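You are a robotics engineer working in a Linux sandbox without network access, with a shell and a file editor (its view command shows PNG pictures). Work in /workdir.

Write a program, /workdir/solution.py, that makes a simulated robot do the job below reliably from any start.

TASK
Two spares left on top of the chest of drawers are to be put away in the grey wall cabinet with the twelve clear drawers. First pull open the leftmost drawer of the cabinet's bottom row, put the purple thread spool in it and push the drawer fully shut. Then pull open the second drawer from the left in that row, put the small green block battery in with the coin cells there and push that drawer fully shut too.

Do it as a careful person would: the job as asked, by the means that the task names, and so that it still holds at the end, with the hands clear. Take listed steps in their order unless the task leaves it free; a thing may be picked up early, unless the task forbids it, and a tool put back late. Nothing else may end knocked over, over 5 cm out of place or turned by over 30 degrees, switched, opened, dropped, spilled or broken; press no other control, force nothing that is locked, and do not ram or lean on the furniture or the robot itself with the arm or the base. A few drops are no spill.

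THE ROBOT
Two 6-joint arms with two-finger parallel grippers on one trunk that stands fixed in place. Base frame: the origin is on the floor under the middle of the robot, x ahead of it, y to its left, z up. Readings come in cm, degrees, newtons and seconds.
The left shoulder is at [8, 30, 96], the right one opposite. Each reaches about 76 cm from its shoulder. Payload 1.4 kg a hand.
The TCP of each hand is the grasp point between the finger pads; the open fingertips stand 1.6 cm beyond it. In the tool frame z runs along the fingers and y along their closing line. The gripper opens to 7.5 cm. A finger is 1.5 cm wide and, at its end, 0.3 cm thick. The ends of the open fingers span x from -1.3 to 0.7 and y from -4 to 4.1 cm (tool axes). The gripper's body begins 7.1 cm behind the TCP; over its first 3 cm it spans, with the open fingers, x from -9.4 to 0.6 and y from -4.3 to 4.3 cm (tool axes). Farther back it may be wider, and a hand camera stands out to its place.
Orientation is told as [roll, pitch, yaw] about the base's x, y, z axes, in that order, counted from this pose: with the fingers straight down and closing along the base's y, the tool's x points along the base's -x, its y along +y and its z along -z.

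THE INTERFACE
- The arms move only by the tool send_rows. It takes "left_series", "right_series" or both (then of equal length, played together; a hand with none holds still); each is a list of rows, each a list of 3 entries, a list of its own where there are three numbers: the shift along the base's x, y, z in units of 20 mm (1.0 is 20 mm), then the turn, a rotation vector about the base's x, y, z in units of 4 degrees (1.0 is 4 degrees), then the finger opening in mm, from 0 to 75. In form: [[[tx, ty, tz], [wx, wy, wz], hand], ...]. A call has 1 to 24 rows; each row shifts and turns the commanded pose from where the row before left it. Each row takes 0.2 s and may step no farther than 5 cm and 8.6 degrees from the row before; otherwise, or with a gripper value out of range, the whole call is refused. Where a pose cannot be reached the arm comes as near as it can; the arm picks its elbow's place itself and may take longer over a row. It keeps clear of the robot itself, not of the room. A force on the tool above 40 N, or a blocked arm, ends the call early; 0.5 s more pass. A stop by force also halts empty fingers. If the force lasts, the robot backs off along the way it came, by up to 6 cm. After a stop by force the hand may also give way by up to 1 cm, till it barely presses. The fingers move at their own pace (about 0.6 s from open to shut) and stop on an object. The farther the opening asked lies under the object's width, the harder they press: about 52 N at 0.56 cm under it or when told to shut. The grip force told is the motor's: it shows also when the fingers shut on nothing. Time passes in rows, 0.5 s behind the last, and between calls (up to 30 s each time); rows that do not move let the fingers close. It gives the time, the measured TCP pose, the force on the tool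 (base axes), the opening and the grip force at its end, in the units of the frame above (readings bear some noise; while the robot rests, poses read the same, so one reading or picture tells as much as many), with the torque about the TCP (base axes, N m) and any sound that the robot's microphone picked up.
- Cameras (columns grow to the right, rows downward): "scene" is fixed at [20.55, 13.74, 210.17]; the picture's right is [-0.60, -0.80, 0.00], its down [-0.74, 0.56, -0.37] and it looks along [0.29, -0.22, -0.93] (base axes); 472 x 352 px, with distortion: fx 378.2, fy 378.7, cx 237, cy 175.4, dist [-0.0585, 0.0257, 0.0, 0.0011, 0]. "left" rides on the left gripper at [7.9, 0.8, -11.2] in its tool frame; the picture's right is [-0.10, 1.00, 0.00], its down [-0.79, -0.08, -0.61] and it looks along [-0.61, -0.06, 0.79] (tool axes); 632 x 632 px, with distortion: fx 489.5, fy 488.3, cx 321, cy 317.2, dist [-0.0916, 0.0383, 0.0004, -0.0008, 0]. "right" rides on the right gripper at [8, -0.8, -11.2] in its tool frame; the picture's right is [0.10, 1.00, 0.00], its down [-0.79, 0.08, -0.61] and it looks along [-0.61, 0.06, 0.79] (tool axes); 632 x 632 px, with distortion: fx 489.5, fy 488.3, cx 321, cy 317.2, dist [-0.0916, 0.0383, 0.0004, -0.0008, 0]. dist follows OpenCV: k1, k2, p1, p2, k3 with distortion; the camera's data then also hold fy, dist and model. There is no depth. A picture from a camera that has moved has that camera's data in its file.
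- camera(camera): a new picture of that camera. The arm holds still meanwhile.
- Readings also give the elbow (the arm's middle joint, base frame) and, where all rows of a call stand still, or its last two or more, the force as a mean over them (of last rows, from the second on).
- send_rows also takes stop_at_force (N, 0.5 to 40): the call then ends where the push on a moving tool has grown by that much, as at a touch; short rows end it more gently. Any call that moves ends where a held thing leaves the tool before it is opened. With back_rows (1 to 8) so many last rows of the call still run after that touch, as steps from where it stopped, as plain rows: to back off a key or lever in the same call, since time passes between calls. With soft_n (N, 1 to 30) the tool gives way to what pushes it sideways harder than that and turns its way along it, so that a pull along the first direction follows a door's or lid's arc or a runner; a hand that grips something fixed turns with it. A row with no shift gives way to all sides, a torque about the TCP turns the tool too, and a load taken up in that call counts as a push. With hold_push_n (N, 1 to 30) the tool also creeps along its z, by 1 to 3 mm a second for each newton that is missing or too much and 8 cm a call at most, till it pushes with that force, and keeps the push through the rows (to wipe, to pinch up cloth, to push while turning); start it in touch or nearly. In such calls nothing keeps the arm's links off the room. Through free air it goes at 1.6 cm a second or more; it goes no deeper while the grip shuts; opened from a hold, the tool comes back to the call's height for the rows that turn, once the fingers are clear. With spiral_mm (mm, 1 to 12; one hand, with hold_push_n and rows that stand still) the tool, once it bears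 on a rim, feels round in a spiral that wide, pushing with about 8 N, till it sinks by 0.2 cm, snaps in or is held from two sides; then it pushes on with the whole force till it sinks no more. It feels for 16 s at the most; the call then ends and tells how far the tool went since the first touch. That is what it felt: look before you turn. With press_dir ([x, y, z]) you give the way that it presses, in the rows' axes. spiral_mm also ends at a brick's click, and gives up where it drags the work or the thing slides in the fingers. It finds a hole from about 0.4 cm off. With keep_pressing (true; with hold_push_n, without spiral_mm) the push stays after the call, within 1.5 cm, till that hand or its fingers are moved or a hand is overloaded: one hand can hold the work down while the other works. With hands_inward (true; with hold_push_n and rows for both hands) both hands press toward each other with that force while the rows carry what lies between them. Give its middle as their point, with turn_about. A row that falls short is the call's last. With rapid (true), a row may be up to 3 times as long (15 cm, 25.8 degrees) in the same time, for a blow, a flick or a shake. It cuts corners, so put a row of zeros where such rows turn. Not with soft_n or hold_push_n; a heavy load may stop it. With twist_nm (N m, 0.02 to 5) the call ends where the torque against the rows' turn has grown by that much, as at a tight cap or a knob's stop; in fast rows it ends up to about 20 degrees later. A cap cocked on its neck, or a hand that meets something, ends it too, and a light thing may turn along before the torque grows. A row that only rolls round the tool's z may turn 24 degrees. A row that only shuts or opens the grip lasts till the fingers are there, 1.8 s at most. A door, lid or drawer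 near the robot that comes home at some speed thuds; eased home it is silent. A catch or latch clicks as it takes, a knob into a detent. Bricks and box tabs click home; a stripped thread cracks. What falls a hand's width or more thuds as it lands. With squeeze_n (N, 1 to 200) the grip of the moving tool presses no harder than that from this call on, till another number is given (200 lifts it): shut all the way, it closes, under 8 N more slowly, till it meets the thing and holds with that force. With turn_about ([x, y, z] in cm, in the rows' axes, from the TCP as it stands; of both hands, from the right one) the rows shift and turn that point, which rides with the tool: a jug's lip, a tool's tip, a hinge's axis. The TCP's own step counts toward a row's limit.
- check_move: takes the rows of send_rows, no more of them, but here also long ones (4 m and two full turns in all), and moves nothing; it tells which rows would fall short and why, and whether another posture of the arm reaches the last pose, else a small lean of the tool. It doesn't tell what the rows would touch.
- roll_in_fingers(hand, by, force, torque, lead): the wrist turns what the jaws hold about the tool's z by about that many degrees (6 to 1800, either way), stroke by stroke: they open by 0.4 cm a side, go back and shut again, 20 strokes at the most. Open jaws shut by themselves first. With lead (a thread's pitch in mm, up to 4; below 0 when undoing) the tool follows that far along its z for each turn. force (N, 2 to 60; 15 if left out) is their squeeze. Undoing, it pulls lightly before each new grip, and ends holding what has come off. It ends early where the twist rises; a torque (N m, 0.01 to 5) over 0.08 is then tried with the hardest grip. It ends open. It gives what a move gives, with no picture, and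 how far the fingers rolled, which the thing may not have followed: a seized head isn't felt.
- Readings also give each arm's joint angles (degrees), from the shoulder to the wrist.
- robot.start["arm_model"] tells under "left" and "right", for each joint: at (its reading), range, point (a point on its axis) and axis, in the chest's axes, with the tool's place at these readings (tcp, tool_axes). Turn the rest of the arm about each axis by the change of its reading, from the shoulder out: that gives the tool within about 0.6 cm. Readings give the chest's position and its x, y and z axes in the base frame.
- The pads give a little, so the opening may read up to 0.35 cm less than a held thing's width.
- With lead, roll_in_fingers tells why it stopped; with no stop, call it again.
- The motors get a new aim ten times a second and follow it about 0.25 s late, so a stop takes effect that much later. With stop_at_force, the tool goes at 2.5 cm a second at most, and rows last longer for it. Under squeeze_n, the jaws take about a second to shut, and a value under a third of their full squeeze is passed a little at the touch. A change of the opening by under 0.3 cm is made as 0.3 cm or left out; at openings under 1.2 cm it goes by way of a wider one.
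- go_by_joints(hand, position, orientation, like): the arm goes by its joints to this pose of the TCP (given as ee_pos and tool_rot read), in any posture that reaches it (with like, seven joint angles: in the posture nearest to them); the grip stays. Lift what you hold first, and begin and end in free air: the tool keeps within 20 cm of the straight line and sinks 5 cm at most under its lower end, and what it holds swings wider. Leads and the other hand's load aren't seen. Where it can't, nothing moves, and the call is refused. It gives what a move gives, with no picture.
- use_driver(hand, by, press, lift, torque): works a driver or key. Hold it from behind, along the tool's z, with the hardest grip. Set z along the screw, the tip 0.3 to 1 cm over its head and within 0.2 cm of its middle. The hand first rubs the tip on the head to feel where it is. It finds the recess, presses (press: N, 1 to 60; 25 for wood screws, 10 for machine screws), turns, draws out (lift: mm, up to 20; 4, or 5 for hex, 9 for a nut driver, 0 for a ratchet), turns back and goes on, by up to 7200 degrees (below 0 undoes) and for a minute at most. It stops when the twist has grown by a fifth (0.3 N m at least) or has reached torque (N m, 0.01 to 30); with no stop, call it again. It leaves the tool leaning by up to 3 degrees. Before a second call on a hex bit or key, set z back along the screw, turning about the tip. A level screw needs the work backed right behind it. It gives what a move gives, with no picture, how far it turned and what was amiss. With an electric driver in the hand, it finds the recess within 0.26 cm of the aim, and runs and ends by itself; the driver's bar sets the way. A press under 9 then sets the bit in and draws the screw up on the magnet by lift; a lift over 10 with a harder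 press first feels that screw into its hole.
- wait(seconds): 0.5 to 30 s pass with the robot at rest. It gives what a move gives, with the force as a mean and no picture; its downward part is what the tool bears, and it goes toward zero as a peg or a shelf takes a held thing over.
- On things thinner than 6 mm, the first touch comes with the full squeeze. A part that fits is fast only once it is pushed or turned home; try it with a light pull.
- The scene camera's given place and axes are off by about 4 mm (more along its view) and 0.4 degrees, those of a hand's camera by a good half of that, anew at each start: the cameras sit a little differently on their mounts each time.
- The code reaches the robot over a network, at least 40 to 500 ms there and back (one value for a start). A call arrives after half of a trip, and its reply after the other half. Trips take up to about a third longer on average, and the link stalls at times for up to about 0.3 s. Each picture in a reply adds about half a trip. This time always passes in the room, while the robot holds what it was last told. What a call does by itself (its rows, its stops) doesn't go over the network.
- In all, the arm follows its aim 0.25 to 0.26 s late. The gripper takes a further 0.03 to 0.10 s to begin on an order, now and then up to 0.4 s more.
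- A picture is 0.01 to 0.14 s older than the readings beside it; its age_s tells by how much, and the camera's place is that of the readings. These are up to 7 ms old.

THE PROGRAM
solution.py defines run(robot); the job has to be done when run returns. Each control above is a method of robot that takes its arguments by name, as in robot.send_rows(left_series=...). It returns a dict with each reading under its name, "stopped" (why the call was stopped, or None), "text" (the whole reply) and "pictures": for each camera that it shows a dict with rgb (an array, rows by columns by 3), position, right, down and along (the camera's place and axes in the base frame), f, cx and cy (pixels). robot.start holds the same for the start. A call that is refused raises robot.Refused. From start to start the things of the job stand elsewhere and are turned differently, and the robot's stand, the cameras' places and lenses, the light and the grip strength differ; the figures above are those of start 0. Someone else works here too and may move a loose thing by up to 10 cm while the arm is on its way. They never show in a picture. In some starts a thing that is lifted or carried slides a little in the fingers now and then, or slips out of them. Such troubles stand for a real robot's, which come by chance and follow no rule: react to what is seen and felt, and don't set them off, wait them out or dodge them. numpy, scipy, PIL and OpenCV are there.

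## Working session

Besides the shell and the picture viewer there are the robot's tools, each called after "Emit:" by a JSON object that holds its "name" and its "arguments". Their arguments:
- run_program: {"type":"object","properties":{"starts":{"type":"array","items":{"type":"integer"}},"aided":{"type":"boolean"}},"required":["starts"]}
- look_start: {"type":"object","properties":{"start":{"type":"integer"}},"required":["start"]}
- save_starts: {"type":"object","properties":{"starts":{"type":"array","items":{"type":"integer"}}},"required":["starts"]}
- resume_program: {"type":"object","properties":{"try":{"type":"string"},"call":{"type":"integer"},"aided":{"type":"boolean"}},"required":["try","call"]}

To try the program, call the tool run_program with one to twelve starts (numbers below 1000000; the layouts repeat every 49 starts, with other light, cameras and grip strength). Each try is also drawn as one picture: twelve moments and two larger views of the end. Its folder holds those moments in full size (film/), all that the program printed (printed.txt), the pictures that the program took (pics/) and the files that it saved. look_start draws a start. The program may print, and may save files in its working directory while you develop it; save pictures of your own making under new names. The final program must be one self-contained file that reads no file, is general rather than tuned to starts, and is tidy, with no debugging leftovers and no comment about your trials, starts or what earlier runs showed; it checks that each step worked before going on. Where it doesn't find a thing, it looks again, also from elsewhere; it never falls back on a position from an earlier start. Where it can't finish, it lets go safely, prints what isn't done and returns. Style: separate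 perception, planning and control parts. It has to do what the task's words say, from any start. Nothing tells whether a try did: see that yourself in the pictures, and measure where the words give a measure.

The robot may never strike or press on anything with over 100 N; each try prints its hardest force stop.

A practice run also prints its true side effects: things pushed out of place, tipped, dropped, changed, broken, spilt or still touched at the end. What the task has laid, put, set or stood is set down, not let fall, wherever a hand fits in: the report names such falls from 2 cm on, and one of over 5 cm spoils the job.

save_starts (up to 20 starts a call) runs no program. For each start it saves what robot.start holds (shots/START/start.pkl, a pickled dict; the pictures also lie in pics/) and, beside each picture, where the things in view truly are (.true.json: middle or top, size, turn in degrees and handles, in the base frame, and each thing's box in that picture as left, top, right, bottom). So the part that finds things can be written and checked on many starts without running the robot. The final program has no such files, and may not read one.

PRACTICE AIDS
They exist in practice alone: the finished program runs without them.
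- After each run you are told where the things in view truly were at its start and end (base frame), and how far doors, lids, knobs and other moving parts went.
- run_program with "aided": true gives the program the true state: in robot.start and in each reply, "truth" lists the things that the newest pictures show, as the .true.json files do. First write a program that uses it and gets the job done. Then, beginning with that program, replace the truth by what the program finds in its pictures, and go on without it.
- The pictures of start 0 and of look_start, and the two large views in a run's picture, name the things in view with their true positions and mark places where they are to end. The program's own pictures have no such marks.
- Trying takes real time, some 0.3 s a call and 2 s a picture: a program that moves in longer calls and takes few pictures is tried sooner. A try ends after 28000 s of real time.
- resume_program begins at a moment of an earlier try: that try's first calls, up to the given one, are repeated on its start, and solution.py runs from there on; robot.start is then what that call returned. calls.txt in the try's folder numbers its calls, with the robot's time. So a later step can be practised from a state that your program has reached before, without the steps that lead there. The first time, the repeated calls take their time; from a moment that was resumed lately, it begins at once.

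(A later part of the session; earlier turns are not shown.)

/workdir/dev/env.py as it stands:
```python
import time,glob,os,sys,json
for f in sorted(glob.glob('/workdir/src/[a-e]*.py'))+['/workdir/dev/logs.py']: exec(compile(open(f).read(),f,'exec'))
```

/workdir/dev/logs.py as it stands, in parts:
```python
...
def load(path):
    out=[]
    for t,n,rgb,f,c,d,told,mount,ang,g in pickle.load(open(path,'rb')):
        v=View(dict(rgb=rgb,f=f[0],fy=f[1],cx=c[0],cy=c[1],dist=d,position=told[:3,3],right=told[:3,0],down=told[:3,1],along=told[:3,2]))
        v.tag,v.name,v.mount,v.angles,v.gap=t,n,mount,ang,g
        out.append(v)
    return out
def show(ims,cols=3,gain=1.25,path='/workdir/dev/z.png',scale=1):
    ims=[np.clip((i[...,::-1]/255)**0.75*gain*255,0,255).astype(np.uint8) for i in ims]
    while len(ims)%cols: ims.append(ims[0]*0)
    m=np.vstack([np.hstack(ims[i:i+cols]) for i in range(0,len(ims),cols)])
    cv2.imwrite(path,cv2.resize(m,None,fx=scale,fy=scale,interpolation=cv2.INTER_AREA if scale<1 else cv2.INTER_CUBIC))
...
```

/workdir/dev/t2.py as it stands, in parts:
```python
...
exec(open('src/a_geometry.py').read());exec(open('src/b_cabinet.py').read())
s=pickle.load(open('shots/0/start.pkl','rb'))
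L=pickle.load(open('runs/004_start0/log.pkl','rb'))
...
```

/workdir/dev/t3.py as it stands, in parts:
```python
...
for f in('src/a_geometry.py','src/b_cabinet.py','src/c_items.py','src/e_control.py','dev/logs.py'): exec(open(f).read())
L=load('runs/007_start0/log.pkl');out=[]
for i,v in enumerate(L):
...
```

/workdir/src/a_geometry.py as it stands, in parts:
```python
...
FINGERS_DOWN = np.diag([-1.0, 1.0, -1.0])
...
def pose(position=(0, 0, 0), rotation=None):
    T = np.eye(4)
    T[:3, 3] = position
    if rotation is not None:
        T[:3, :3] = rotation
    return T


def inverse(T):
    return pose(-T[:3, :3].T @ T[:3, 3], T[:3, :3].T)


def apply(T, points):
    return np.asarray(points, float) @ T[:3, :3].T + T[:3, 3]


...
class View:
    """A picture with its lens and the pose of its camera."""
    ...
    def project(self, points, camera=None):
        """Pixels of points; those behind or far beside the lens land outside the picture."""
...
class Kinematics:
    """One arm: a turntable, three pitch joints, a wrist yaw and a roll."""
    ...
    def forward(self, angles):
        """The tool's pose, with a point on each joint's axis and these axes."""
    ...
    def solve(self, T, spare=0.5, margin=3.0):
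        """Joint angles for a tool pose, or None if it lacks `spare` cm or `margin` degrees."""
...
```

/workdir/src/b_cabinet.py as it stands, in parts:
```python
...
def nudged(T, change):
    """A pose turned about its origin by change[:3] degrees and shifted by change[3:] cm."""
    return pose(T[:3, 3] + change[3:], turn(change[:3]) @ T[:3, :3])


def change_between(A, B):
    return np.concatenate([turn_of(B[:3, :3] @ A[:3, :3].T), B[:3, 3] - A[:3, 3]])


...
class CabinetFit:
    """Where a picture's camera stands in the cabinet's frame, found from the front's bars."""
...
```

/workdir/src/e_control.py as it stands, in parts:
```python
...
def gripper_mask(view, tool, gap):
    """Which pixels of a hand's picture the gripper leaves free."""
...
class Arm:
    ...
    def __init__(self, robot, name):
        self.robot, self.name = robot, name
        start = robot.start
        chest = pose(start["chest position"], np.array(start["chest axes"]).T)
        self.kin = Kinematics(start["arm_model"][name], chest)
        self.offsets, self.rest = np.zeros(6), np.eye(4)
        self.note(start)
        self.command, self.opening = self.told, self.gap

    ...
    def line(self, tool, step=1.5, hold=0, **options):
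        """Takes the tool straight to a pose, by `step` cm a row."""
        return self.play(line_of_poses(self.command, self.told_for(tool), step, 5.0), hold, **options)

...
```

View /workdir/dev/z.png

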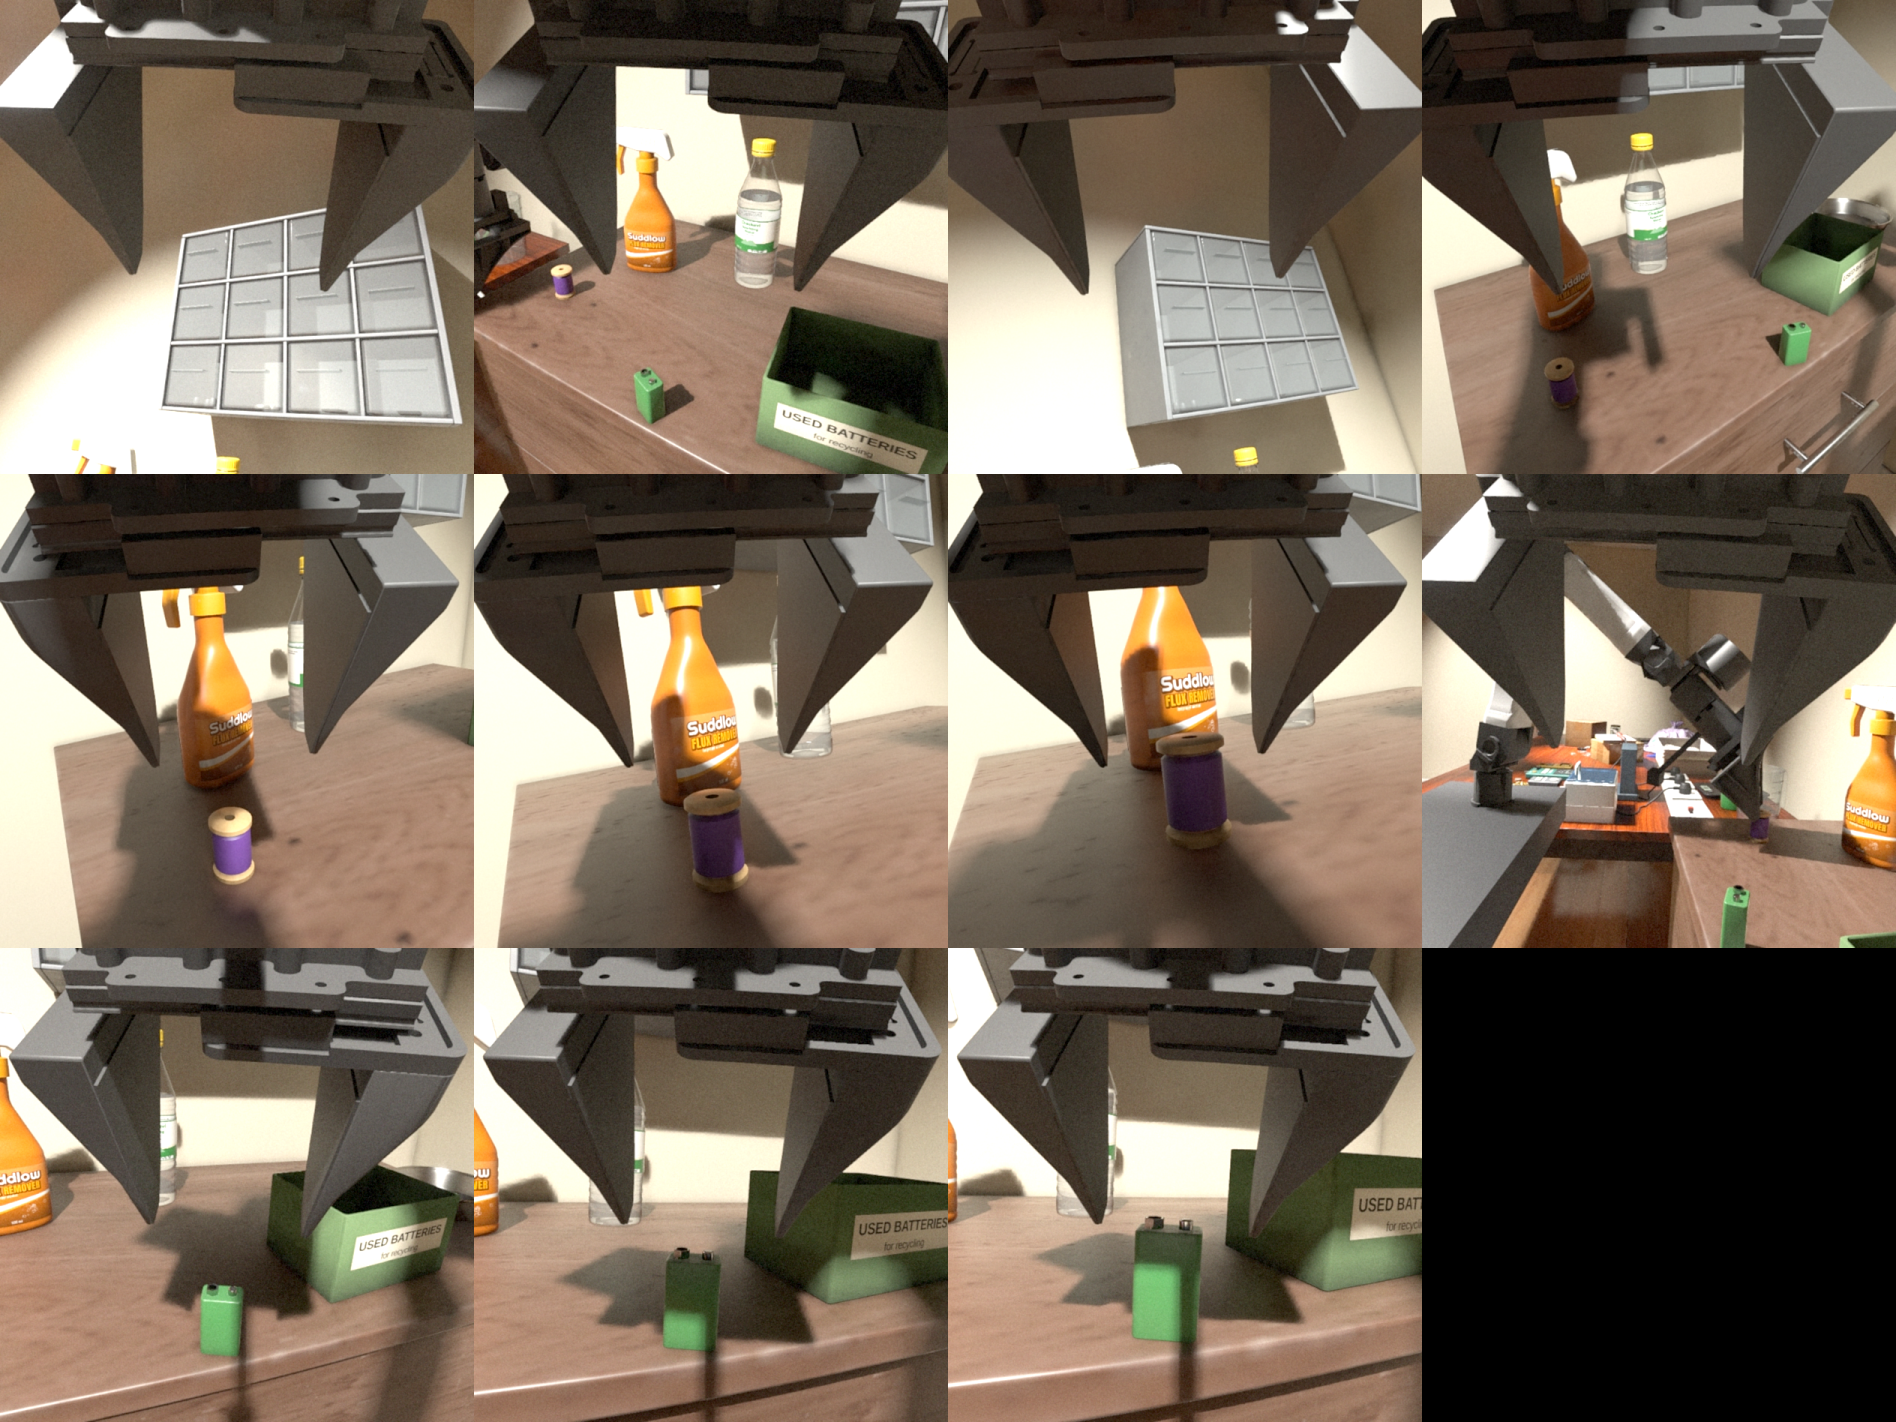

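```bash
cd /workdir && cat > dev/t4.py <<'E'
exec(open('dev/env.py').read())
s=pickle.load(open('shots/0/start.pkl','rb'))
chest=pose(s["chest position"], np.array(s["chest axes"]).T)
K={n:Kinematics(s['arm_model'][n],chest) for n in('left','right')}
print(K['left'].range,K['right'].range,K['left'].foot,K['left'].shoulder,K['left'].upper,K['left'].fore,K['left'].neck,K['left'].wrist)
L=load('runs/005_start0/log.pkl')+load('runs/006_start0/log.pkl') if os.path.exists('runs/006_start0/log.pkl') else load('runs/005_start0/log.pkl')
C0=pose([64.8,6.45,113.27]);obs=[]
for v in L:
    v.free=gripper_mask(v,v.told@inverse(v.mount),v.gap)
    f=CabinetFit(v,inverse(C0)@v.told,4,1.5,4)
    if f.count>=12 and v.tag in('cal','pre','pre2','back','side','over','opened'): obs.append((v,f))
def torque(k,q):
    T,P,A=k.forward(q)
    ms=[((P[1]+P[2])/2,1.0,1),((P[2]+P[3])/2,1.0,2),(P[4],0.4,3),(apply(T,[-3,0,-12]),0.8,5)]
    return np.array([sum(m*np.cross(p-P[j],[0,0,-1])@A[j] for p,m,l in ms if j<=l) for j in range(6)])/100*9.81
for sag in(0,1):
    def res(x,show=False):
        C=pose(x[:3]);r=[]
        for v,f in obs:
            i=v.name=='left';o=x[3+6*i:9+6*i];m=x[15+6*i:21+6*i]
            q=v.angles+o+sag*x[27:33]*torque(K[v.name],v.angles)
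            cam=K[v.name].forward(q)[0]@nudged(v.mount,m)
            d=change_between(inverse(C)@cam,f.camera)
            S=f.spread+np.diag([.3]*3+[.12]*3)**2
            r.append(np.linalg.solve(np.linalg.cholesky(S),d))
            if show:
                t=C@f.camera@inverse(nudged(v.mount,m))
                print(v.tag,v.name,f.count,change_between(K[v.name].forward(q)[0],t),v.angles.round())
        return np.concatenate(r+[x[3:15]/2.0,x[15:27]/([.25]*3+[.2]*3+[.25]*3+[.2]*3),x[27:33]/2])
    x=np.zeros(33);x[:3]=C0[:3,3]
    r=least_squares(res,x);print(sag,r.cost,r.x[:3],'R',r.x[3:9],'L',r.x[9:15],r.x[15:27],r.x[27:]);res(r.x,True)
E
python dev/t4.py; python - <<'E'
import json,pickle,numpy as np
for s in range(40):
    T=json.load(open(f'/workdir/shots/{s}/pics/000_scene.true.json'))['things']
    st=pickle.load(open(f'/workdir/shots/{s}/start.pkl','rb'))
    d={t['name']:t for t in T}
    g=lambda n:(d[n]['centre'][:2],d[n]['yaw']) if n in d else None
    print(s,d['bottom left parts cabinet drawer']['handles'][0][:2],'R',st['right_ee_pos'],st['right_tool_rot'],'box',g('used battery box'),'dish',g('steel parts dish'),'spray',g('flux remover bottle'),'bat',g('block battery'))
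E
```

```text
[[-148.  173.]
 [ -88.  118.]
 [   2.  175.]
 [ -88.   88.]
 [   2.  178.]
 [-118.  118.]] [[-148.  173.]
 [ -88.  118.]
 [   2.  175.]
 [ -88.   88.]
 [   2.  178.]
 [-118.  118.]] [ 6.01 30.  ] [ 2. 96.] 26.403511130150843 25.23053903506622 7.402435663201032 [ -4.41  -0.   -16.62]
0 69.55689974698625 [ 65.32   6.41 113.67] R [-0.59  0.24 -0.54  0.7  -1.43  1.03] L [-0.5   0.38 -1.23  1.52 -1.78 -3.7 ] [ 0.36 -0.29  0.03 -0.03 -0.03 -0.11 -0.22 -0.45  0.12 -0.08 -0.17  0.32] [0. 0. 0. 0. 0. 0.]
cal right 76 [ 0.12 -0.64  0.2  -0.2   0.08  0.04] [ -4. -54. 121.  36.  62.  -5.]
cal right 36 [-0.14  0.37 -0.06 -0.09 -0.    0.05] [ 37. -22. 103.  35. 106.   7.]
cal right 24 [-0.22  0.18 -0.18 -0.09  0.13 -0.03] [37.  5. 68. 42. 99.  4.]
cal right 43 [-0.36 -0.31  0.53  0.1   0.02 -0.22] [ 40.  -9. 117. -17. 119.  60.]
cal right 26 [ 0.09 -0.12 -0.14  0.3   0.19 -0.13] [ 37. -13. 120. -17.  97. -60.]
cal right 78 [ 0.09 -0.7   0.19 -0.23  0.09  0.03] [ -4. -54. 121.  35.  62.  -6.]
cal left 76 [-0.4  -0.48  0.13 -0.18  0.13  0.13] [ -4. -54. 120.  36.  61.  -6.]
cal left 47 [-0.11  0.08  0.02  0.13  0.15 -0.02] [ 37. -22. 104.  35. 106.   8.]
cal left 51 [ 0.01  0.18 -0.27  0.16 -0.02  0.02] [37.  5. 68. 42. 98.  4.]
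cal left 20 [-0.03  0.31  0.04  0.12  0.    0.15] [35. -7. 91. 46. 97.  6.]
cal left 33 [-0.   -0.5  -0.27  0.04  0.07 -0.38] [ 39.  -9. 117. -17. 119.  60.]
cal left 60 [ 0.09  0.32  0.03 -0.11 -0.01 -0.08] [ 37. -13. 121. -17.  97. -60.]
cal left 76 [-0.36 -0.51  0.13 -0.2   0.11  0.13] [ -4. -54. 121.  35.  61.  -6.]
pre left 21 [0.27 0.24 0.02 0.09 0.11 0.11] [ 41.  20.  88. -17. 121. -90.]
pre2 left 12 [ 0.31  0.31 -0.34  0.05 -0.15  0.1 ] [ 39.  28.  77. -15. 121. -86.]
opened left 29 [ 0.21 -0.29  0.14  0.09  0.09 -0.09] [ 49.  12. 100. -22. 130. -86.]
back left 40 [ 0.08 -0.17  0.22  0.07  0.08 -0.03] [ 54.   4. 109. -23. 135. -86.]
side right 33 [-0.08  0.24 -0.54  0.11  0.    0.07] [  1.   7.  63.  58.  43. -29.]
cal right 76 [ 0.12 -0.58 -0.04 -0.25  0.08  0.08] [ -4. -54. 120.  36.  62.  -5.]
cal left 77 [-0.4  -0.48  0.2  -0.2   0.14  0.14] [ -4. -54. 120.  36.  61.  -5.]
pre left 21 [ 0.16  0.13 -0.01  0.13  0.1   0.05] [ 41.  20.  89. -18. 121. -90.]
pre2 left 13 [ 0.29  0.27 -0.35  0.02 -0.17  0.1 ] [ 39.  28.  77. -15. 121. -86.]
opened left 29 [ 0.3  -0.29  0.12  0.15  0.11 -0.07] [ 48.  13.  99. -22. 130. -86.]
back left 38 [ 0.15 -0.3   0.16  0.12  0.03 -0.1 ] [ 53.   5. 108. -22. 135. -86.]
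side right 34 [-0.07  0.23 -0.5   0.1   0.01  0.09] [  1.   7.  63.  58.  44. -29.]
over left 47 [-0.07  0.26  0.26 -0.07 -0.25  0.03] [32. 26. 38. 44. 97.  7.]
side right 30 [-0.1   0.24 -0.4   0.12 -0.02  0.1 ] [  1.   7.  63.  58.  44. -29.]
over left 44 [-0.16  0.23  0.2  -0.03 -0.28  0.06] [32. 36. 22. 49. 98.  6.]
side right 29 [-0.01  0.16 -0.25  0.19 -0.05  0.01] [  1.   7.  63.  58.  44. -29.]
1 51.607170734485976 [ 65.12   6.41 113.62] R [-0.51 -0.5  -1.73  0.47 -1.45  1.11] L [-0.24 -0.49 -2.23  0.98 -1.65 -3.52] [ 0.31 -0.29  0.03  0.02 -0.06 -0.05 -0.32 -0.29  0.09 -0.03 -0.11  0.34] [-0.    0.08  0.29  0.46  2.41 -1.39]
cal right 76 [ 0.08 -0.29  0.15 -0.09  0.02 -0.02] [ -4. -54. 121.  36.  62.  -5.]
cal right 36 [-0.27  0.29 -0.25 -0.06  0.09  0.06] [ 37. -22. 103.  35. 106.   7.]
cal right 24 [-0.22 -0.03 -0.33 -0.11  0.17 -0.  ] [37.  5. 68. 42. 99.  4.]
cal right 43 [-0.36 -0.58  0.4   0.04  0.02 -0.07] [ 40.  -9. 117. -17. 119.  60.]
cal right 26 [ 0.33 -0.37 -0.26  0.22  0.26 -0.02] [ 37. -13. 120. -17.  97. -60.]
cal right 78 [ 0.04 -0.36  0.13 -0.13  0.03 -0.03] [ -4. -54. 121.  35.  62.  -6.]
cal left 76 [-0.4  -0.06  0.04 -0.1   0.13  0.07] [ -4. -54. 120.  36.  61.  -6.]
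cal left 47 [ 0.09  0.09  0.05  0.17  0.03 -0.04] [ 37. -22. 104.  35. 106.   8.]
cal left 51 [ 0.07  0.06 -0.28  0.17 -0.06 -0.01] [37.  5. 68. 42. 98.  4.]
cal left 20 [ 0.04  0.33  0.02  0.14 -0.06  0.12] [35. -7. 91. 46. 97.  6.]
cal left 33 [ 0.23 -0.81 -0.08  0.09  0.09 -0.23] [ 39.  -9. 117. -17. 119.  60.]
cal left 60 [ 0.14  0.27 -0.03 -0.11 -0.1  -0.08] [ 37. -13. 121. -17.  97. -60.]
cal left 76 [-0.36 -0.09  0.03 -0.12  0.12  0.07] [ -4. -54. 121.  35.  61.  -6.]
pre left 21 [0.15 0.13 0.   0.04 0.16 0.16] [ 41.  20.  88. -17. 121. -90.]
pre2 left 12 [ 0.15  0.11 -0.37 -0.02 -0.07  0.23] [ 39.  28.  77. -15. 121. -86.]
opened left 29 [ 0.17 -0.3   0.1   0.07  0.05 -0.13] [ 49.  12. 100. -22. 130. -86.]
back left 40 [ 0.1  -0.1   0.2   0.06 -0.01 -0.12] [ 54.   4. 109. -23. 135. -86.]
side right 33 [ 0.06  0.15 -0.38  0.04 -0.01  0.04] [  1.   7.  63.  58.  43. -29.]
cal right 76 [ 0.07 -0.23 -0.1  -0.14  0.02  0.02] [ -4. -54. 120.  36.  62.  -5.]
cal left 77 [-0.41 -0.06  0.1  -0.12  0.14  0.08] [ -4. -54. 120.  36.  61.  -5.]
pre left 21 [ 0.04  0.02 -0.03  0.09  0.15  0.11] [ 41.  20.  89. -18. 121. -90.]
pre2 left 13 [ 0.13  0.08 -0.39 -0.05 -0.08  0.22] [ 39.  28.  77. -15. 121. -86.]
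opened left 29 [ 0.25 -0.31  0.08  0.13  0.08 -0.1 ] [ 48.  13.  99. -22. 130. -86.]
back left 38 [ 0.17 -0.25  0.14  0.11 -0.06 -0.18] [ 53.   5. 108. -22. 135. -86.]
side right 34 [ 0.07  0.15 -0.35  0.04 -0.    0.06] [  1.   7.  63.  58.  44. -29.]
over left 47 [-0.03  0.03  0.25 -0.12 -0.18  0.04] [32. 26. 38. 44. 97.  7.]
side right 30 [ 0.04  0.15 -0.25  0.06 -0.02  0.06] [  1.   7.  63.  58.  44. -29.]
over left 44 [-0.09  0.03  0.2  -0.09 -0.19  0.03] [32. 36. 22. 49. 98.  6.]
side right 29 [ 0.12  0.08 -0.09  0.13 -0.06 -0.03] [  1.   7.  63.  58.  44. -29.]
0 [64.0, 1.6] R [30.7, -30.18, 88.45] [-0.2, -0.3, 0.1] box ([45.8, -22.5], -84.0) dish ([53.8, -43.5], -90.0) spray ([60.8, 12.0], -70.0) bat ([37.7, -6.1], 68.0)
1 [64.0, 1.6] R [30.87, -29.83, 88.49] [0.5, -0.7, 0.4] box ([49.1, -19.0], -84.0) dish ([57.1, -40.0], -90.0) spray ([60.8, 12.0], -70.0) bat ([43.2, -3.7], 54.0)
2 [64.0, -3.4] R [30.52, -30.06, 88.42] [0.2, 0.1, 0.1] box ([45.8, -21.7], -84.0) dish ([53.8, -42.7], -90.0) spray ([60.8, 7.0], -70.0) bat ([39.7, -9.3], 178.0)
3 [64.0, 1.6] R [30.71, -30.01, 88.44] [-0.4, -0.3, 0.6] box ([48.8, -19.0], -84.0) dish ([56.8, -40.0], -90.0) spray ([60.8, 12.0], -70.0) bat ([49.2, -0.2], 16.0)
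4 [59.0, -3.4] R [49.86, -30.27, 88.78] [-0.5, -0.7, 0.2] box ([40.8, -26.2], -84.0) dish ([48.8, -47.2], -90.0) spray ([55.8, 7.0], -70.0) bat ([35.4, -9.8], 6.0)
5 [64.0, 6.5] R [30.68, -29.99, 88.46] [-0.3, -0.3, 0.5] box ([41.2, -14.0], -84.0) dish ([49.2, -35.0], -90.0) spray ([60.8, 17.0], -70.0) bat ([41.4, 3.2], 152.0)
6 [64.0, 1.6] R [37.86, -40.92, 88.57] [-0.4, -0.1, 0.6] box ([40.8, -19.0], -84.0) dish ([48.8, -40.0], -89.0) spray ([60.8, 12.0], -70.0) bat ([49.3, -5.5], 18.0)
7 [64.0, 1.6] R [37.69, -41.05, 88.6] [-0.7, 0.3, 0.5] box ([40.7, -19.0], -84.0) dish ([48.7, -40.0], -91.0) spray ([60.8, 12.0], -70.0) bat ([47.6, -1.2], -2.0)
8 [64.0, 11.6] R [39.74, -29.74, 88.53] [0.4, -0.2, 0.6] box ([45.8, -12.6], -84.0) dish ([53.8, -33.6], -90.0) spray ([60.8, 22.0], -70.0) bat ([38.9, 8.7], 141.0)
9 [64.0, 1.6] R [37.78, -40.88, 88.69] [-0.4, 0.2, -0.4] box ([41.1, -19.0], -84.0) dish ([49.1, -40.0], -90.0) spray ([60.8, 12.0], -70.0) bat ([46.7, -4.5], -26.0)
10 [64.0, 1.6] R [37.82, -41.02, 88.6] [-0.8, 0.0, 0.5] box ([40.8, -19.0], -84.0) dish ([48.9, -40.0], -90.0) spray ([60.8, 12.0], -70.0) bat ([45.3, -3.5], 56.0)
11 [64.0, 11.6] R [39.5, -29.94, 88.56] [0.6, 0.4, 0.2] box ([42.1, -9.0], -84.0) dish ([50.3, -30.4], -81.0) spray ([60.8, 22.0], -70.0) bat ([39.6, 3.7], 105.0)
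12 [59.0, 1.6] R [29.19, -37.81, 88.42] [-0.4, 0.0, 0.3] box ([36.5, -19.0], -84.0) dish ([44.5, -40.0], -90.0) spray ([55.8, 12.0], -70.0) bat ([40.7, -5.1], 52.0)
13 [64.0, -3.4] R [49.78, -29.96, 88.76] [0.4, -0.5, 0.1] box ([42.7, -24.0], -84.0) dish ([50.7, -45.0], -90.0) spray ([60.8, 7.0], -70.0) bat ([49.5, -11.5], -108.0)
14 [59.0, -3.4] R [49.74, -30.02, 88.83] [0.3, -0.4, -0.3] box ([35.4, -24.0], -84.0) dish ([43.4, -45.0], -90.0) spray ([55.8, 7.0], -70.0) bat ([38.9, -9.8], 15.0)
15 [64.0, 11.6] R [39.74, -29.87, 88.51] [-0.1, -0.1, 0.6] box ([49.0, -9.0], -84.0) dish ([57.0, -30.0], -90.0) spray ([60.8, 22.0], -70.0) bat ([38.9, 7.7], 12.0)
16 [64.0, 6.5] R [39.73, -29.96, 88.51] [-0.3, -0.2, 0.6] box ([49.2, -14.0], -84.0) dish ([57.2, -35.0], -90.0) spray ([60.8, 17.0], -70.0) bat ([41.1, 1.9], -11.0)
17 [64.0, 1.6] R [30.7, -29.92, 88.43] [0.0, -0.3, 0.5] box ([49.3, -19.0], -84.0) dish ([57.3, -40.0], -90.0) spray ([60.8, 12.0], -70.0) bat ([46.6, -6.4], 175.0)
18 [64.0, 11.6] R [39.87, -30.0, 88.53] [-0.5, -0.4, 0.6] box ([45.8, -12.0], -84.0) dish ([53.8, -33.0], -90.0) spray ([60.8, 22.0], -70.0) bat ([38.0, 6.9], -158.0)
19 [64.0, 11.6] R [39.46, -30.01, 88.58] [-0.5, 0.5, 0.5] box ([45.8, -12.5], -84.0) dish ([53.8, -33.5], -90.0) spray ([60.8, 22.0], -70.0) bat ([36.7, 9.0], -97.0)
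20 [64.0, 1.6] R [30.69, -30.07, 88.42] [-0.6, -0.3, 0.5] box ([48.8, -19.0], -84.0) dish ([56.8, -40.0], -90.0) spray ([60.8, 12.0], -70.0) bat ([44.7, -1.2], -86.0)
21 [64.0, 11.6] R [39.74, -30.01, 88.52] [-0.5, -0.1, 0.5] box ([45.8, -6.1], -84.0) dish ([53.8, -27.1], -90.0) spray ([60.8, 22.0], -70.0) bat ([36.8, 8.7], -117.0)
22 [64.0, 1.6] R [30.27, -29.98, 88.41] [-0.3, 0.7, 0.6] box ([49.4, -19.0], -84.0) dish ([57.4, -40.0], -90.0) spray ([60.8, 12.0], -70.0) bat ([46.3, -0.5], -82.0)
23 [64.0, 1.6] R [37.84, -40.95, 88.5] [-0.4, -0.1, 0.5] box ([43.4, -19.0], -84.0) dish ([51.4, -40.0], -90.0) spray ([60.8, 12.0], -70.0) bat ([40.5, -4.7], -62.0)
24 [64.0, 1.6] R [30.66, -30.26, 88.41] [-0.4, -0.2, 0.0] box ([45.8, -22.1], -84.0) dish ([53.8, -43.1], -90.0) spray ([60.8, 12.0], -70.0) bat ([49.6, -3.3], 21.0)
25 [64.0, 1.6] R [37.83, -40.84, 88.56] [-0.2, 0.0, 0.6] box ([40.8, -19.0], -84.0) dish ([48.8, -40.1], -88.0) spray ([60.8, 12.0], -70.0) bat ([40.4, -1.9], -137.0)
26 [64.0, 1.6] R [30.39, -29.8, 88.48] [0.7, 0.5, 0.4] box ([49.3, -19.0], -84.0) dish ([57.3, -40.0], -90.0) spray ([60.8, 12.0], -70.0) bat ([40.1, -5.0], 33.0)
27 [64.0, 11.6] R [39.92, -29.88, 88.5] [-0.2, -0.6, 0.6] box ([48.5, -9.0], -84.0) dish ([56.5, -30.0], -90.0) spray ([60.8, 22.0], -70.0) bat ([38.1, 9.0], -22.0)
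28 [64.0, 6.5] R [30.76, -29.91, 88.44] [0.0, -0.5, 0.5] box ([41.2, -14.0], -84.0) dish ([49.2, -35.0], -90.0) spray ([60.8, 17.0], -70.0) bat ([47.9, 3.0], 1.0)
29 [64.0, 11.6] R [30.33, -30.13, 88.43] [-0.7, 0.6, 0.5] box ([40.9, -9.0], -84.0) dish ([48.9, -30.0], -90.0) spray ([60.8, 22.0], -70.0) bat ([37.3, 7.1], 33.0)
30 [64.0, 1.6] R [30.67, -29.85, 88.44] [0.3, -0.3, 0.6] box ([49.0, -19.0], -84.0) dish ([57.0, -40.0], -90.0) spray ([60.8, 12.0], -70.0) bat ([45.5, -1.6], -40.0)
31 [64.0, 1.6] R [37.76, -40.93, 88.51] [-0.4, 0.1, 0.5] box ([41.2, -19.0], -84.0) dish ([49.2, -40.0], -90.0) spray ([60.8, 12.0], -70.0) bat ([46.6, -3.7], -30.0)
32 [64.0, 1.6] R [37.84, -40.82, 88.5] [-0.4, -0.1, -0.4] box ([42.5, -19.0], -84.0) dish ([50.5, -40.0], -90.0) spray ([60.8, 12.0], -70.0) bat ([47.6, -0.1], -102.0)
33 [59.0, -3.4] R [49.97, -30.0, 89.08] [0.3, -1.0, -0.3] box ([35.5, -24.0], -84.0) dish ([43.5, -45.0], -90.0) spray ([55.8, 7.0], -70.0) bat ([36.3, -9.6], -40.0)
34 [64.0, 1.6] R [30.27, -30.04, 88.42] [-0.5, 0.7, 0.6] box ([47.3, -19.0], -84.0) dish ([55.3, -40.0], -90.0) spray ([60.8, 12.0], -70.0) bat ([40.3, -4.3], -143.0)
35 [59.0, 6.5] R [39.76, -29.87, 88.53] [0.7, -0.2, 0.3] box ([43.8, -14.0], -84.0) dish ([51.8, -35.0], -90.0) spray ([55.8, 17.0], -70.0) bat ([41.4, 3.2], -133.0)
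36 [64.0, 1.6] R [30.68, -30.3, 88.45] [-0.6, -0.3, 0.0] box ([45.8, -20.6], -84.0) dish ([53.8, -41.6], -90.0) spray ([60.8, 12.0], -70.0) bat ([42.4, -4.5], 162.0)
37 [64.0, 1.6] R [30.54, -29.87, 88.41] [0.1, 0.1, 0.5] box ([48.7, -19.0], -84.0) dish ([56.7, -40.0], -90.0) spray ([60.8, 12.0], -70.0) bat ([37.1, -6.2], -93.0)
38 [64.0, 1.6] R [29.33, -37.86, 88.47] [-0.4, -0.3, 0.6] box ([40.5, -19.0], -84.0) dish ([48.5, -40.0], -90.0) spray ([60.8, 12.0], -70.0) bat ([38.7, -6.3], 117.0)
39 [64.0, 1.6] R [30.68, -30.25, 88.42] [-0.4, -0.3, 0.0] box ([45.8, -20.7], -84.0) dish ([53.8, -41.7], -90.0) spray ([60.8, 12.0], -70.0) bat ([44.5, -0.5], -179.0)
```

```bash
cd /workdir && head -c 1500 runs/006_start0/calls.txt; echo; grep -v "^ *down" runs/006_start0/printed.txt | tail -30; grep down runs/006_start0/printed.txt | head -30
```

```text
1 1.7 s send_rows
2 5.3 s send_rows
3 5.6 s camera
4 8.0 s send_rows
5 9.8 s send_rows
6 13.7 s send_rows
7 13.9 s camera
8 18.2 s send_rows
9 18.5 s camera
10 20.1 s send_rows
11 21.1 s send_rows
12 21.4 s camera
13 23.2 s send_rows
14 24.4 s send_rows
15 25.4 s send_rows
16 26.4 s send_rows
17 26.7 s camera
18 28.7 s send_rows
19 29.0 s camera
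20 34.1 s send_rows
21 35.9 s send_rows
22 36.2 s camera
23 38.0 s send_rows
24 38.3 s camera
25 41.7 s send_rows
26 42.0 s camera
27 43.6 s send_rows
28 47.8 s send_rows
29 49.8 s send_rows
30 50.0 s camera
31 51.5 s send_rows
32 52.5 s send_rows
33 53.5 s send_rows
34 54.5 s send_rows
35 55.5 s send_rows
36 56.5 s send_rows
37 57.5 s send_rows
38 58.5 s send_rows
39 59.5 s send_rows
40 59.8 s camera
41 60.3 s camera
42 61.9 s send_rows
43 62.9 s send_rows
44 63.2 s camera
45 64.5 s send_rows
46 65.5 s send_rows
47 66.5 s send_rows
48 67.5 s send_rows
49 68.5 s send_rows
50 68.8 s camera
51 69.3 s camera
52 70.9 s send_rows

7 back left 38 0.79 (4, 4) tcp-h [-18.65   0.62  -0.95] dip 0.3 err [ 0.28 -0.5  -0.23] [ 4.4  -0.75 -1.61] vs est [-0.03 -0.15 -0.  ]
8 side right 34 0.97 (3, 3) tcp-h [-18.9  -20.26   2.14] dip 24.4 err [-0.64 -0.13 -0.03] [ 1.51  1.12 -0.76] vs est [-0.64 -0.13 -0.03]
9 over left 48 0.86 (4, 4) tcp-h [-11.57   0.25   5.18] dip 18.3 err [-0.46 -0.14 -0.36] [ 2.95 -0.89 -1.9 ] vs est [-0.8   0.26 -0.68]
    over cmd-told [-0.14  0.18  0.49] tool-h [-10.41   0.     5.26] F [ 2.2 -0.6  0.5] gap 0.0 [32. 30. 33. 45. 98.  5.]
10 touch left 47 0.85 (4, 4) tcp-h [-10.16   0.16   4.24] dip 13.2 err [-0.28  0.07 -0.39] [ 3.06 -1.   -1.59] vs est [0.15 0.22 0.  ]
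11 side right 30 0.88 (3, 3) tcp-h [-18.9  -20.29   2.13] dip 24.4 err [-0.64 -0.16 -0.04] [ 1.51  1.09 -0.69] vs est [-0.   -0.03 -0.01]
12 over left 44 0.86 (4, 4) tcp-h [-9.65 -0.37  5.94] dip 16.4 err [-0.41 -0.11 -0.39] [ 3.01 -0.91 -1.87] vs est [-0.14 -0.2  -0.  ]
    over cmd-told [-0.14  0.21  0.75] tool-h [-9.1 -0.1  4.4] F [-6.5  2.9 -6.2] gap 0.0 [32. 34. 27. 47. 97.  5.]
13 touch left 42 0.79 (4, 4) tcp-h [-8.8  -0.08  3.95] dip 14.4 err [-0.3  -0.06 -0.36] [ 3.   -0.83 -1.94] vs est [0.13 0.08 0.02]
14 side right 28 0.85 (3, 3) tcp-h [-18.85 -20.3    2.12] dip 24.5 err [-0.59 -0.17 -0.05] [ 1.47  1.15 -0.58] vs est [ 0.05 -0.01 -0.  ]
Traceback (most recent call last):
  File "solution.py", line 438, in run
    try: run2(robot)
         ~~~~^^^^^^^
  File "solution.py", line 474, in run2
    a.line(pose(p,R));see(a,'over');a.settle(pose(p,R));st(a,'over')
    ~~~~~~^^^^^^^^^^^
  File "solution.py", line 391, in line
    return self.play(line_of_poses(self.command, self.told_for(tool), step, 5.0), hold, **options)
                                                 ~~~~~~~~~~~~~^^^^^^
  File "solution.py", line 367, in told_for
    return self.kin.forward(self.angles_for(tool))[0]
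                            ~~~~~~~~~~~~~~~^^^^^^
  File "solution.py", line 363, in angles_for
    raise Trouble(f"a pose is out of the {self.name} arm's reach")
<run_path>.Trouble: a pose is out of the left arm's reach
    down None cmd-told [-0.19  0.25  0.73] tool-h [-10.36  -0.06   4.32] F [ 7.9 -4.2  7.1] gap 0.0 [33. 28. 38. 42. 98.  5.]
    down None cmd-told [-0.25  0.18  0.08] tool-h [-10.3    0.     4.27] F [ 6.5 -4.8  7.1] gap 0.0 [32. 26. 43. 38. 98.  5.]
    down None cmd-told [-0.22  0.22 -0.62] tool-h [-10.32  -0.04   4.26] F [ 4.8 -3.6  6.3] gap 0.0 [32. 23. 48. 34. 98.  5.]
    down None cmd-told [-0.24  0.23 -1.29] tool-h [-10.29  -0.06   4.22] F [ 4.7 -2.4  6.6] gap 0.0 [32. 22. 51. 31. 98.  5.]
    down None cmd-told [-0.22  0.23 -2.01] tool-h [-10.31  -0.06   4.24] F [ 5.7 -2.9  7.1] gap 0.0 [32. 21. 54. 28. 98.  5.]
    down None cmd-told [-0.32  0.25  0.55] tool-h [-8.91 -0.14  3.89] F [ 8.1 -5.4  7.2] gap 0.0 [31. 32. 33. 43. 97.  5.]
    down None cmd-told [-0.29  0.26 -0.15] tool-h [-8.94 -0.16  3.89] F [ 5.9 -4.2  6.7] gap 0.0 [32. 29. 38. 39. 97.  5.]
    down None cmd-told [-0.3   0.24 -0.88] tool-h [-8.92 -0.14  3.91] F [ 6.3 -4.4  7.3] gap 0.0 [31. 27. 43. 35. 97.  5.]
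    down None cmd-told [-0.29  0.25 -1.6 ] tool-h [-8.92 -0.15  3.92] F [ 6.  -4.5  7.4] gap 0.0 [32. 25. 47. 31. 97.  5.]
```

```bash
cd /workdir && cat > dev/t5.py <<'E'
exec(open('dev/env.py').read())
out=[]
for st in range(12):
  s=pickle.load(open(f'shots/{st}/start.pkl','rb'))
  for n in('left',):
    tool=pose(s[n+'_ee_pos'],Rotation.from_euler('xyz',s[n+'_tool_rot'],degrees=True).as_matrix()@FINGERS_DOWN)
    v=View(s['pictures'][n]); v.pose=inverse(tool)@v.pose; g=s[n+'_finger_gap']
    print(st,v.pose[:3,3],v.pose[:3,2],v.focal,g)
    # plane x=0.8 rectified
    ys,zs=np.meshgrid(np.arange(6,-6,-1/50),np.arange(-4,2.5,1/50))
    m=v.project(np.stack([0*ys+0.8,ys,zs],-1)).astype(np.float32)
    im=cv2.remap(v.rgb,m[...,0],m[...,1],cv2.INTER_CUBIC)
    im=np.clip(im*(110/np.percentile(im,60)),0,255).astype(np.uint8)
    for y in(-g/2,g/2):
        for z in(1.35,0,-1,-2,-3): cv2.circle(im,(round((6-y)*50),round((z+4)*50)),2,(255,0,0),-1)
    out.append(im)
show(out,3,gain=1)
E
python dev/t5.py
```

```text
0 [  7.95   0.74 -11.14] [-0.61 -0.06  0.79] [489.5 488.3] 7.5
1 [  7.92   0.84 -11.14] [-0.61 -0.06  0.79] [489.5 488.3] 7.51
2 [  7.89   0.76 -11.13] [-0.61 -0.06  0.79] [489.5 488.3] 7.51
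3 [  7.94   0.84 -11.13] [-0.61 -0.06  0.79] [489.5 488.3] 7.52
4 [  7.96   0.82 -11.15] [-0.61 -0.06  0.79] [489.5 488.3] 7.49
5 [  7.96   0.82 -11.19] [-0.61 -0.06  0.79] [489.5 488.3] 7.5
6 [  8.     0.76 -11.11] [-0.61 -0.06  0.79] [489.5 488.3] 7.51
7 [  7.89   0.78 -11.15] [-0.61 -0.06  0.79] [489.5 488.3] 7.5
8 [  8.01   0.76 -11.11] [-0.61 -0.06  0.79] [489.5 488.3] 7.51
9 [  8.04   0.8  -11.13] [-0.61 -0.06  0.79] [489.5 488.3] 7.5
10 [  7.89   0.81 -11.11] [-0.61 -0.06  0.79] [489.5 488.3] 7.51
11 [  8.     0.76 -11.13] [-0.61 -0.06  0.79] [489.5 488.3] 7.51
```

View /workdir/dev/z.png

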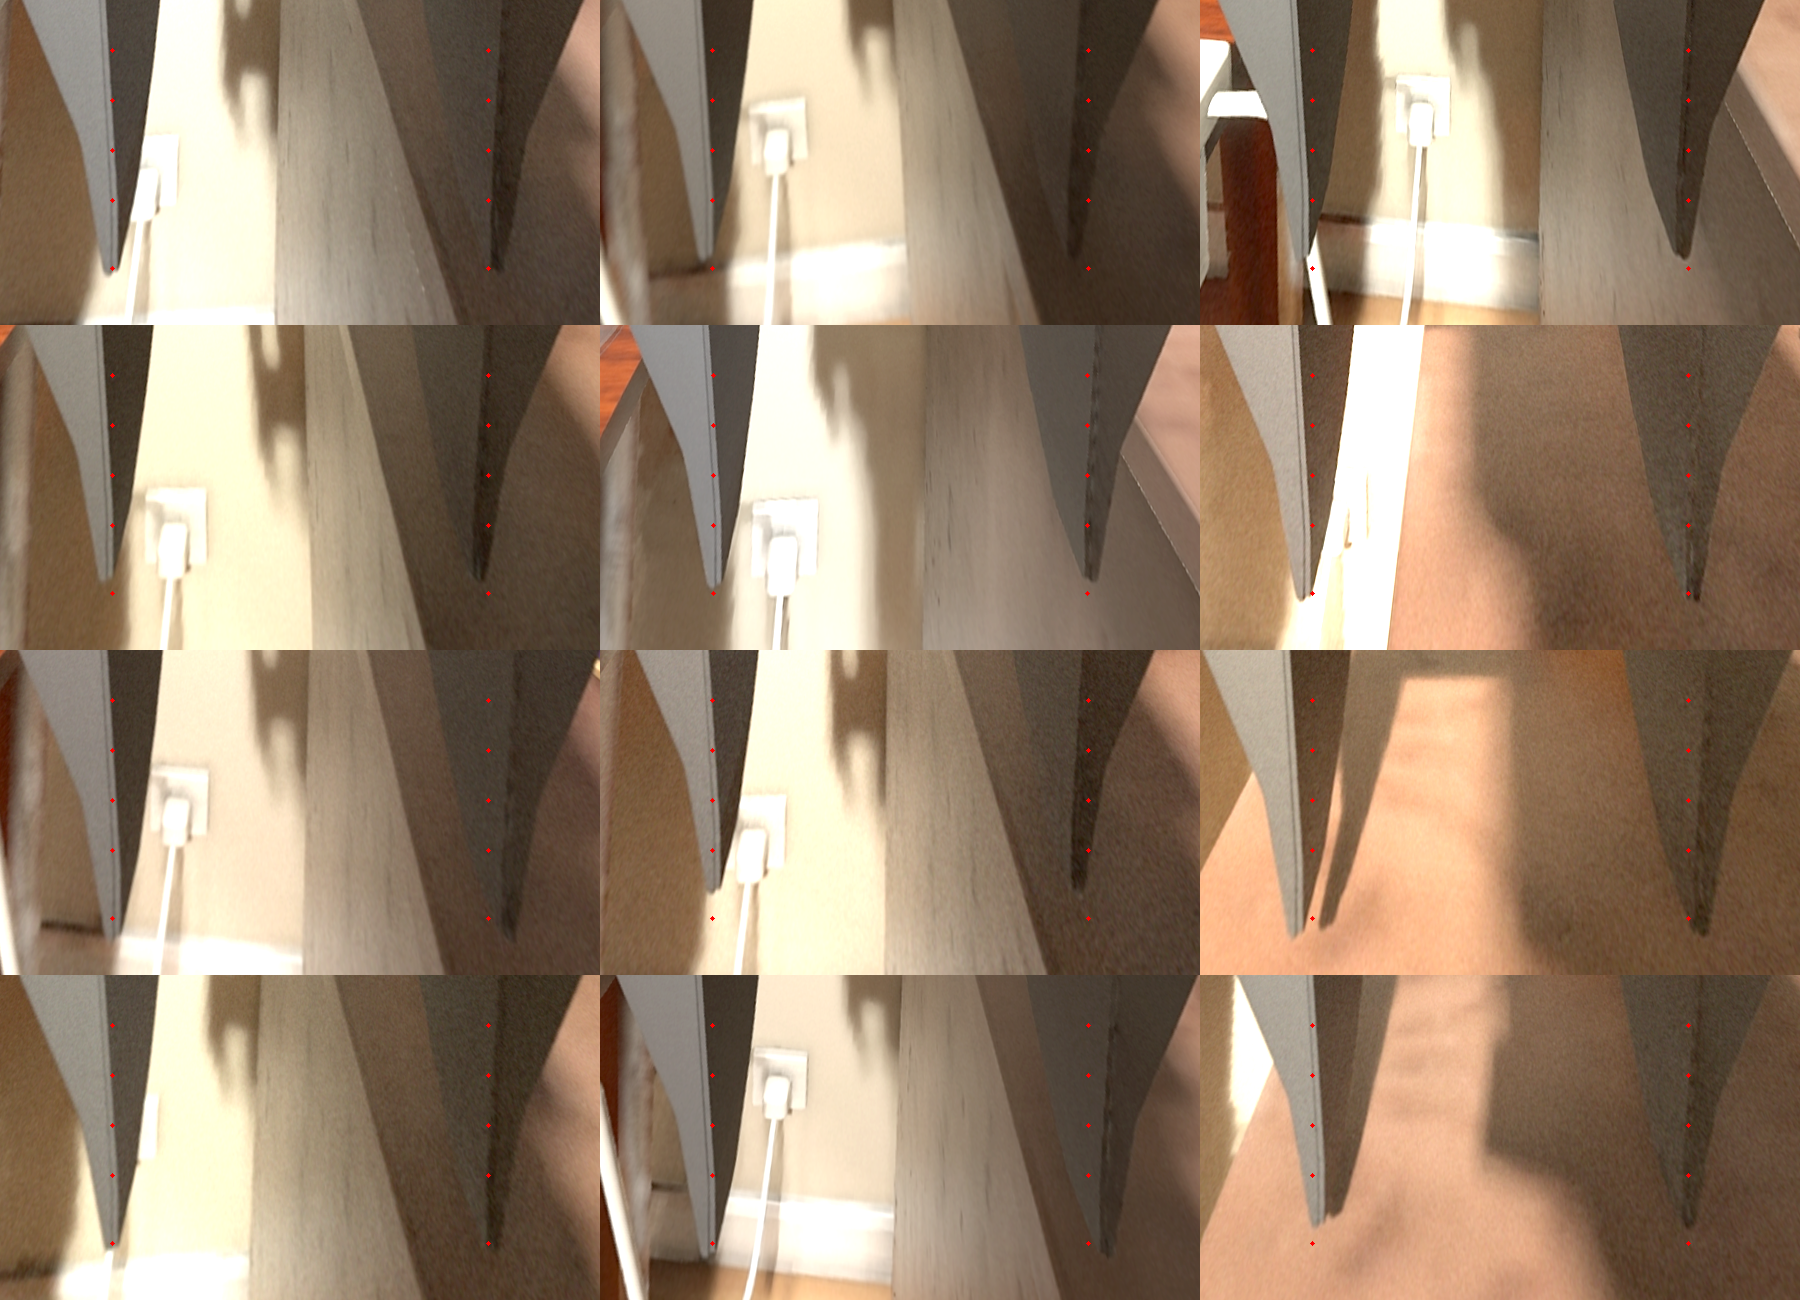

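```bash
cd /workdir && cat > dev/t6.py <<'E'
exec(open('dev/env.py').read())
L=load('runs/007_start0/log.pkl')+load('runs/005_start0/log.pkl')
out=[]
for n in('left','right'):
  V=[v for v in L if v.name==n and v.gap>7.3]
  acc=0
  for v in V:
    g=np.log(v.soft+8); acc=acc+np.minimum(np.sqrt((cv2.Sobel(g,-1,1,0)**2+cv2.Sobel(g,-1,0,1)**2).sum(2)),1.0)
  acc=acc/len(V); v=V[0]; v.pose=v.mount
  ys,zs=np.meshgrid(np.arange(8,-8,-1/100),np.arange(-6.5,2.5,1/100))
  m=v.project(np.stack([0*ys+0.8,ys,zs],-1)).astype(np.float32)
  im=cv2.remap(acc,m[...,0],m[...,1],cv2.INTER_CUBIC)
  im=np.clip(im*255,0,255).astype(np.uint8); im=np.dstack([im]*3)
  for y in range(-7,8): cv2.line(im,((8-y)*100,0),((8-y)*100,900),(0,90,0),1); cv2.putText(im,str(y),((8-y)*100+3,890),0,.6,(255,255,0))
  for z in range(-6,3): cv2.line(im,(0,int((z+6.5)*100)),(1600,int((z+6.5)*100)),(0,90,0),1); cv2.putText(im,str(z),(3,int((z+6.5)*100)-3),0,.6,(255,255,0))
  out.append(im); print(n,len(V),v.mount[:3,3])
show(out,1,gain=1)
E
python dev/t6.py
```

```text
left 9 [  7.99   0.75 -11.17]
right 11 [  7.93  -0.84 -11.18]
```

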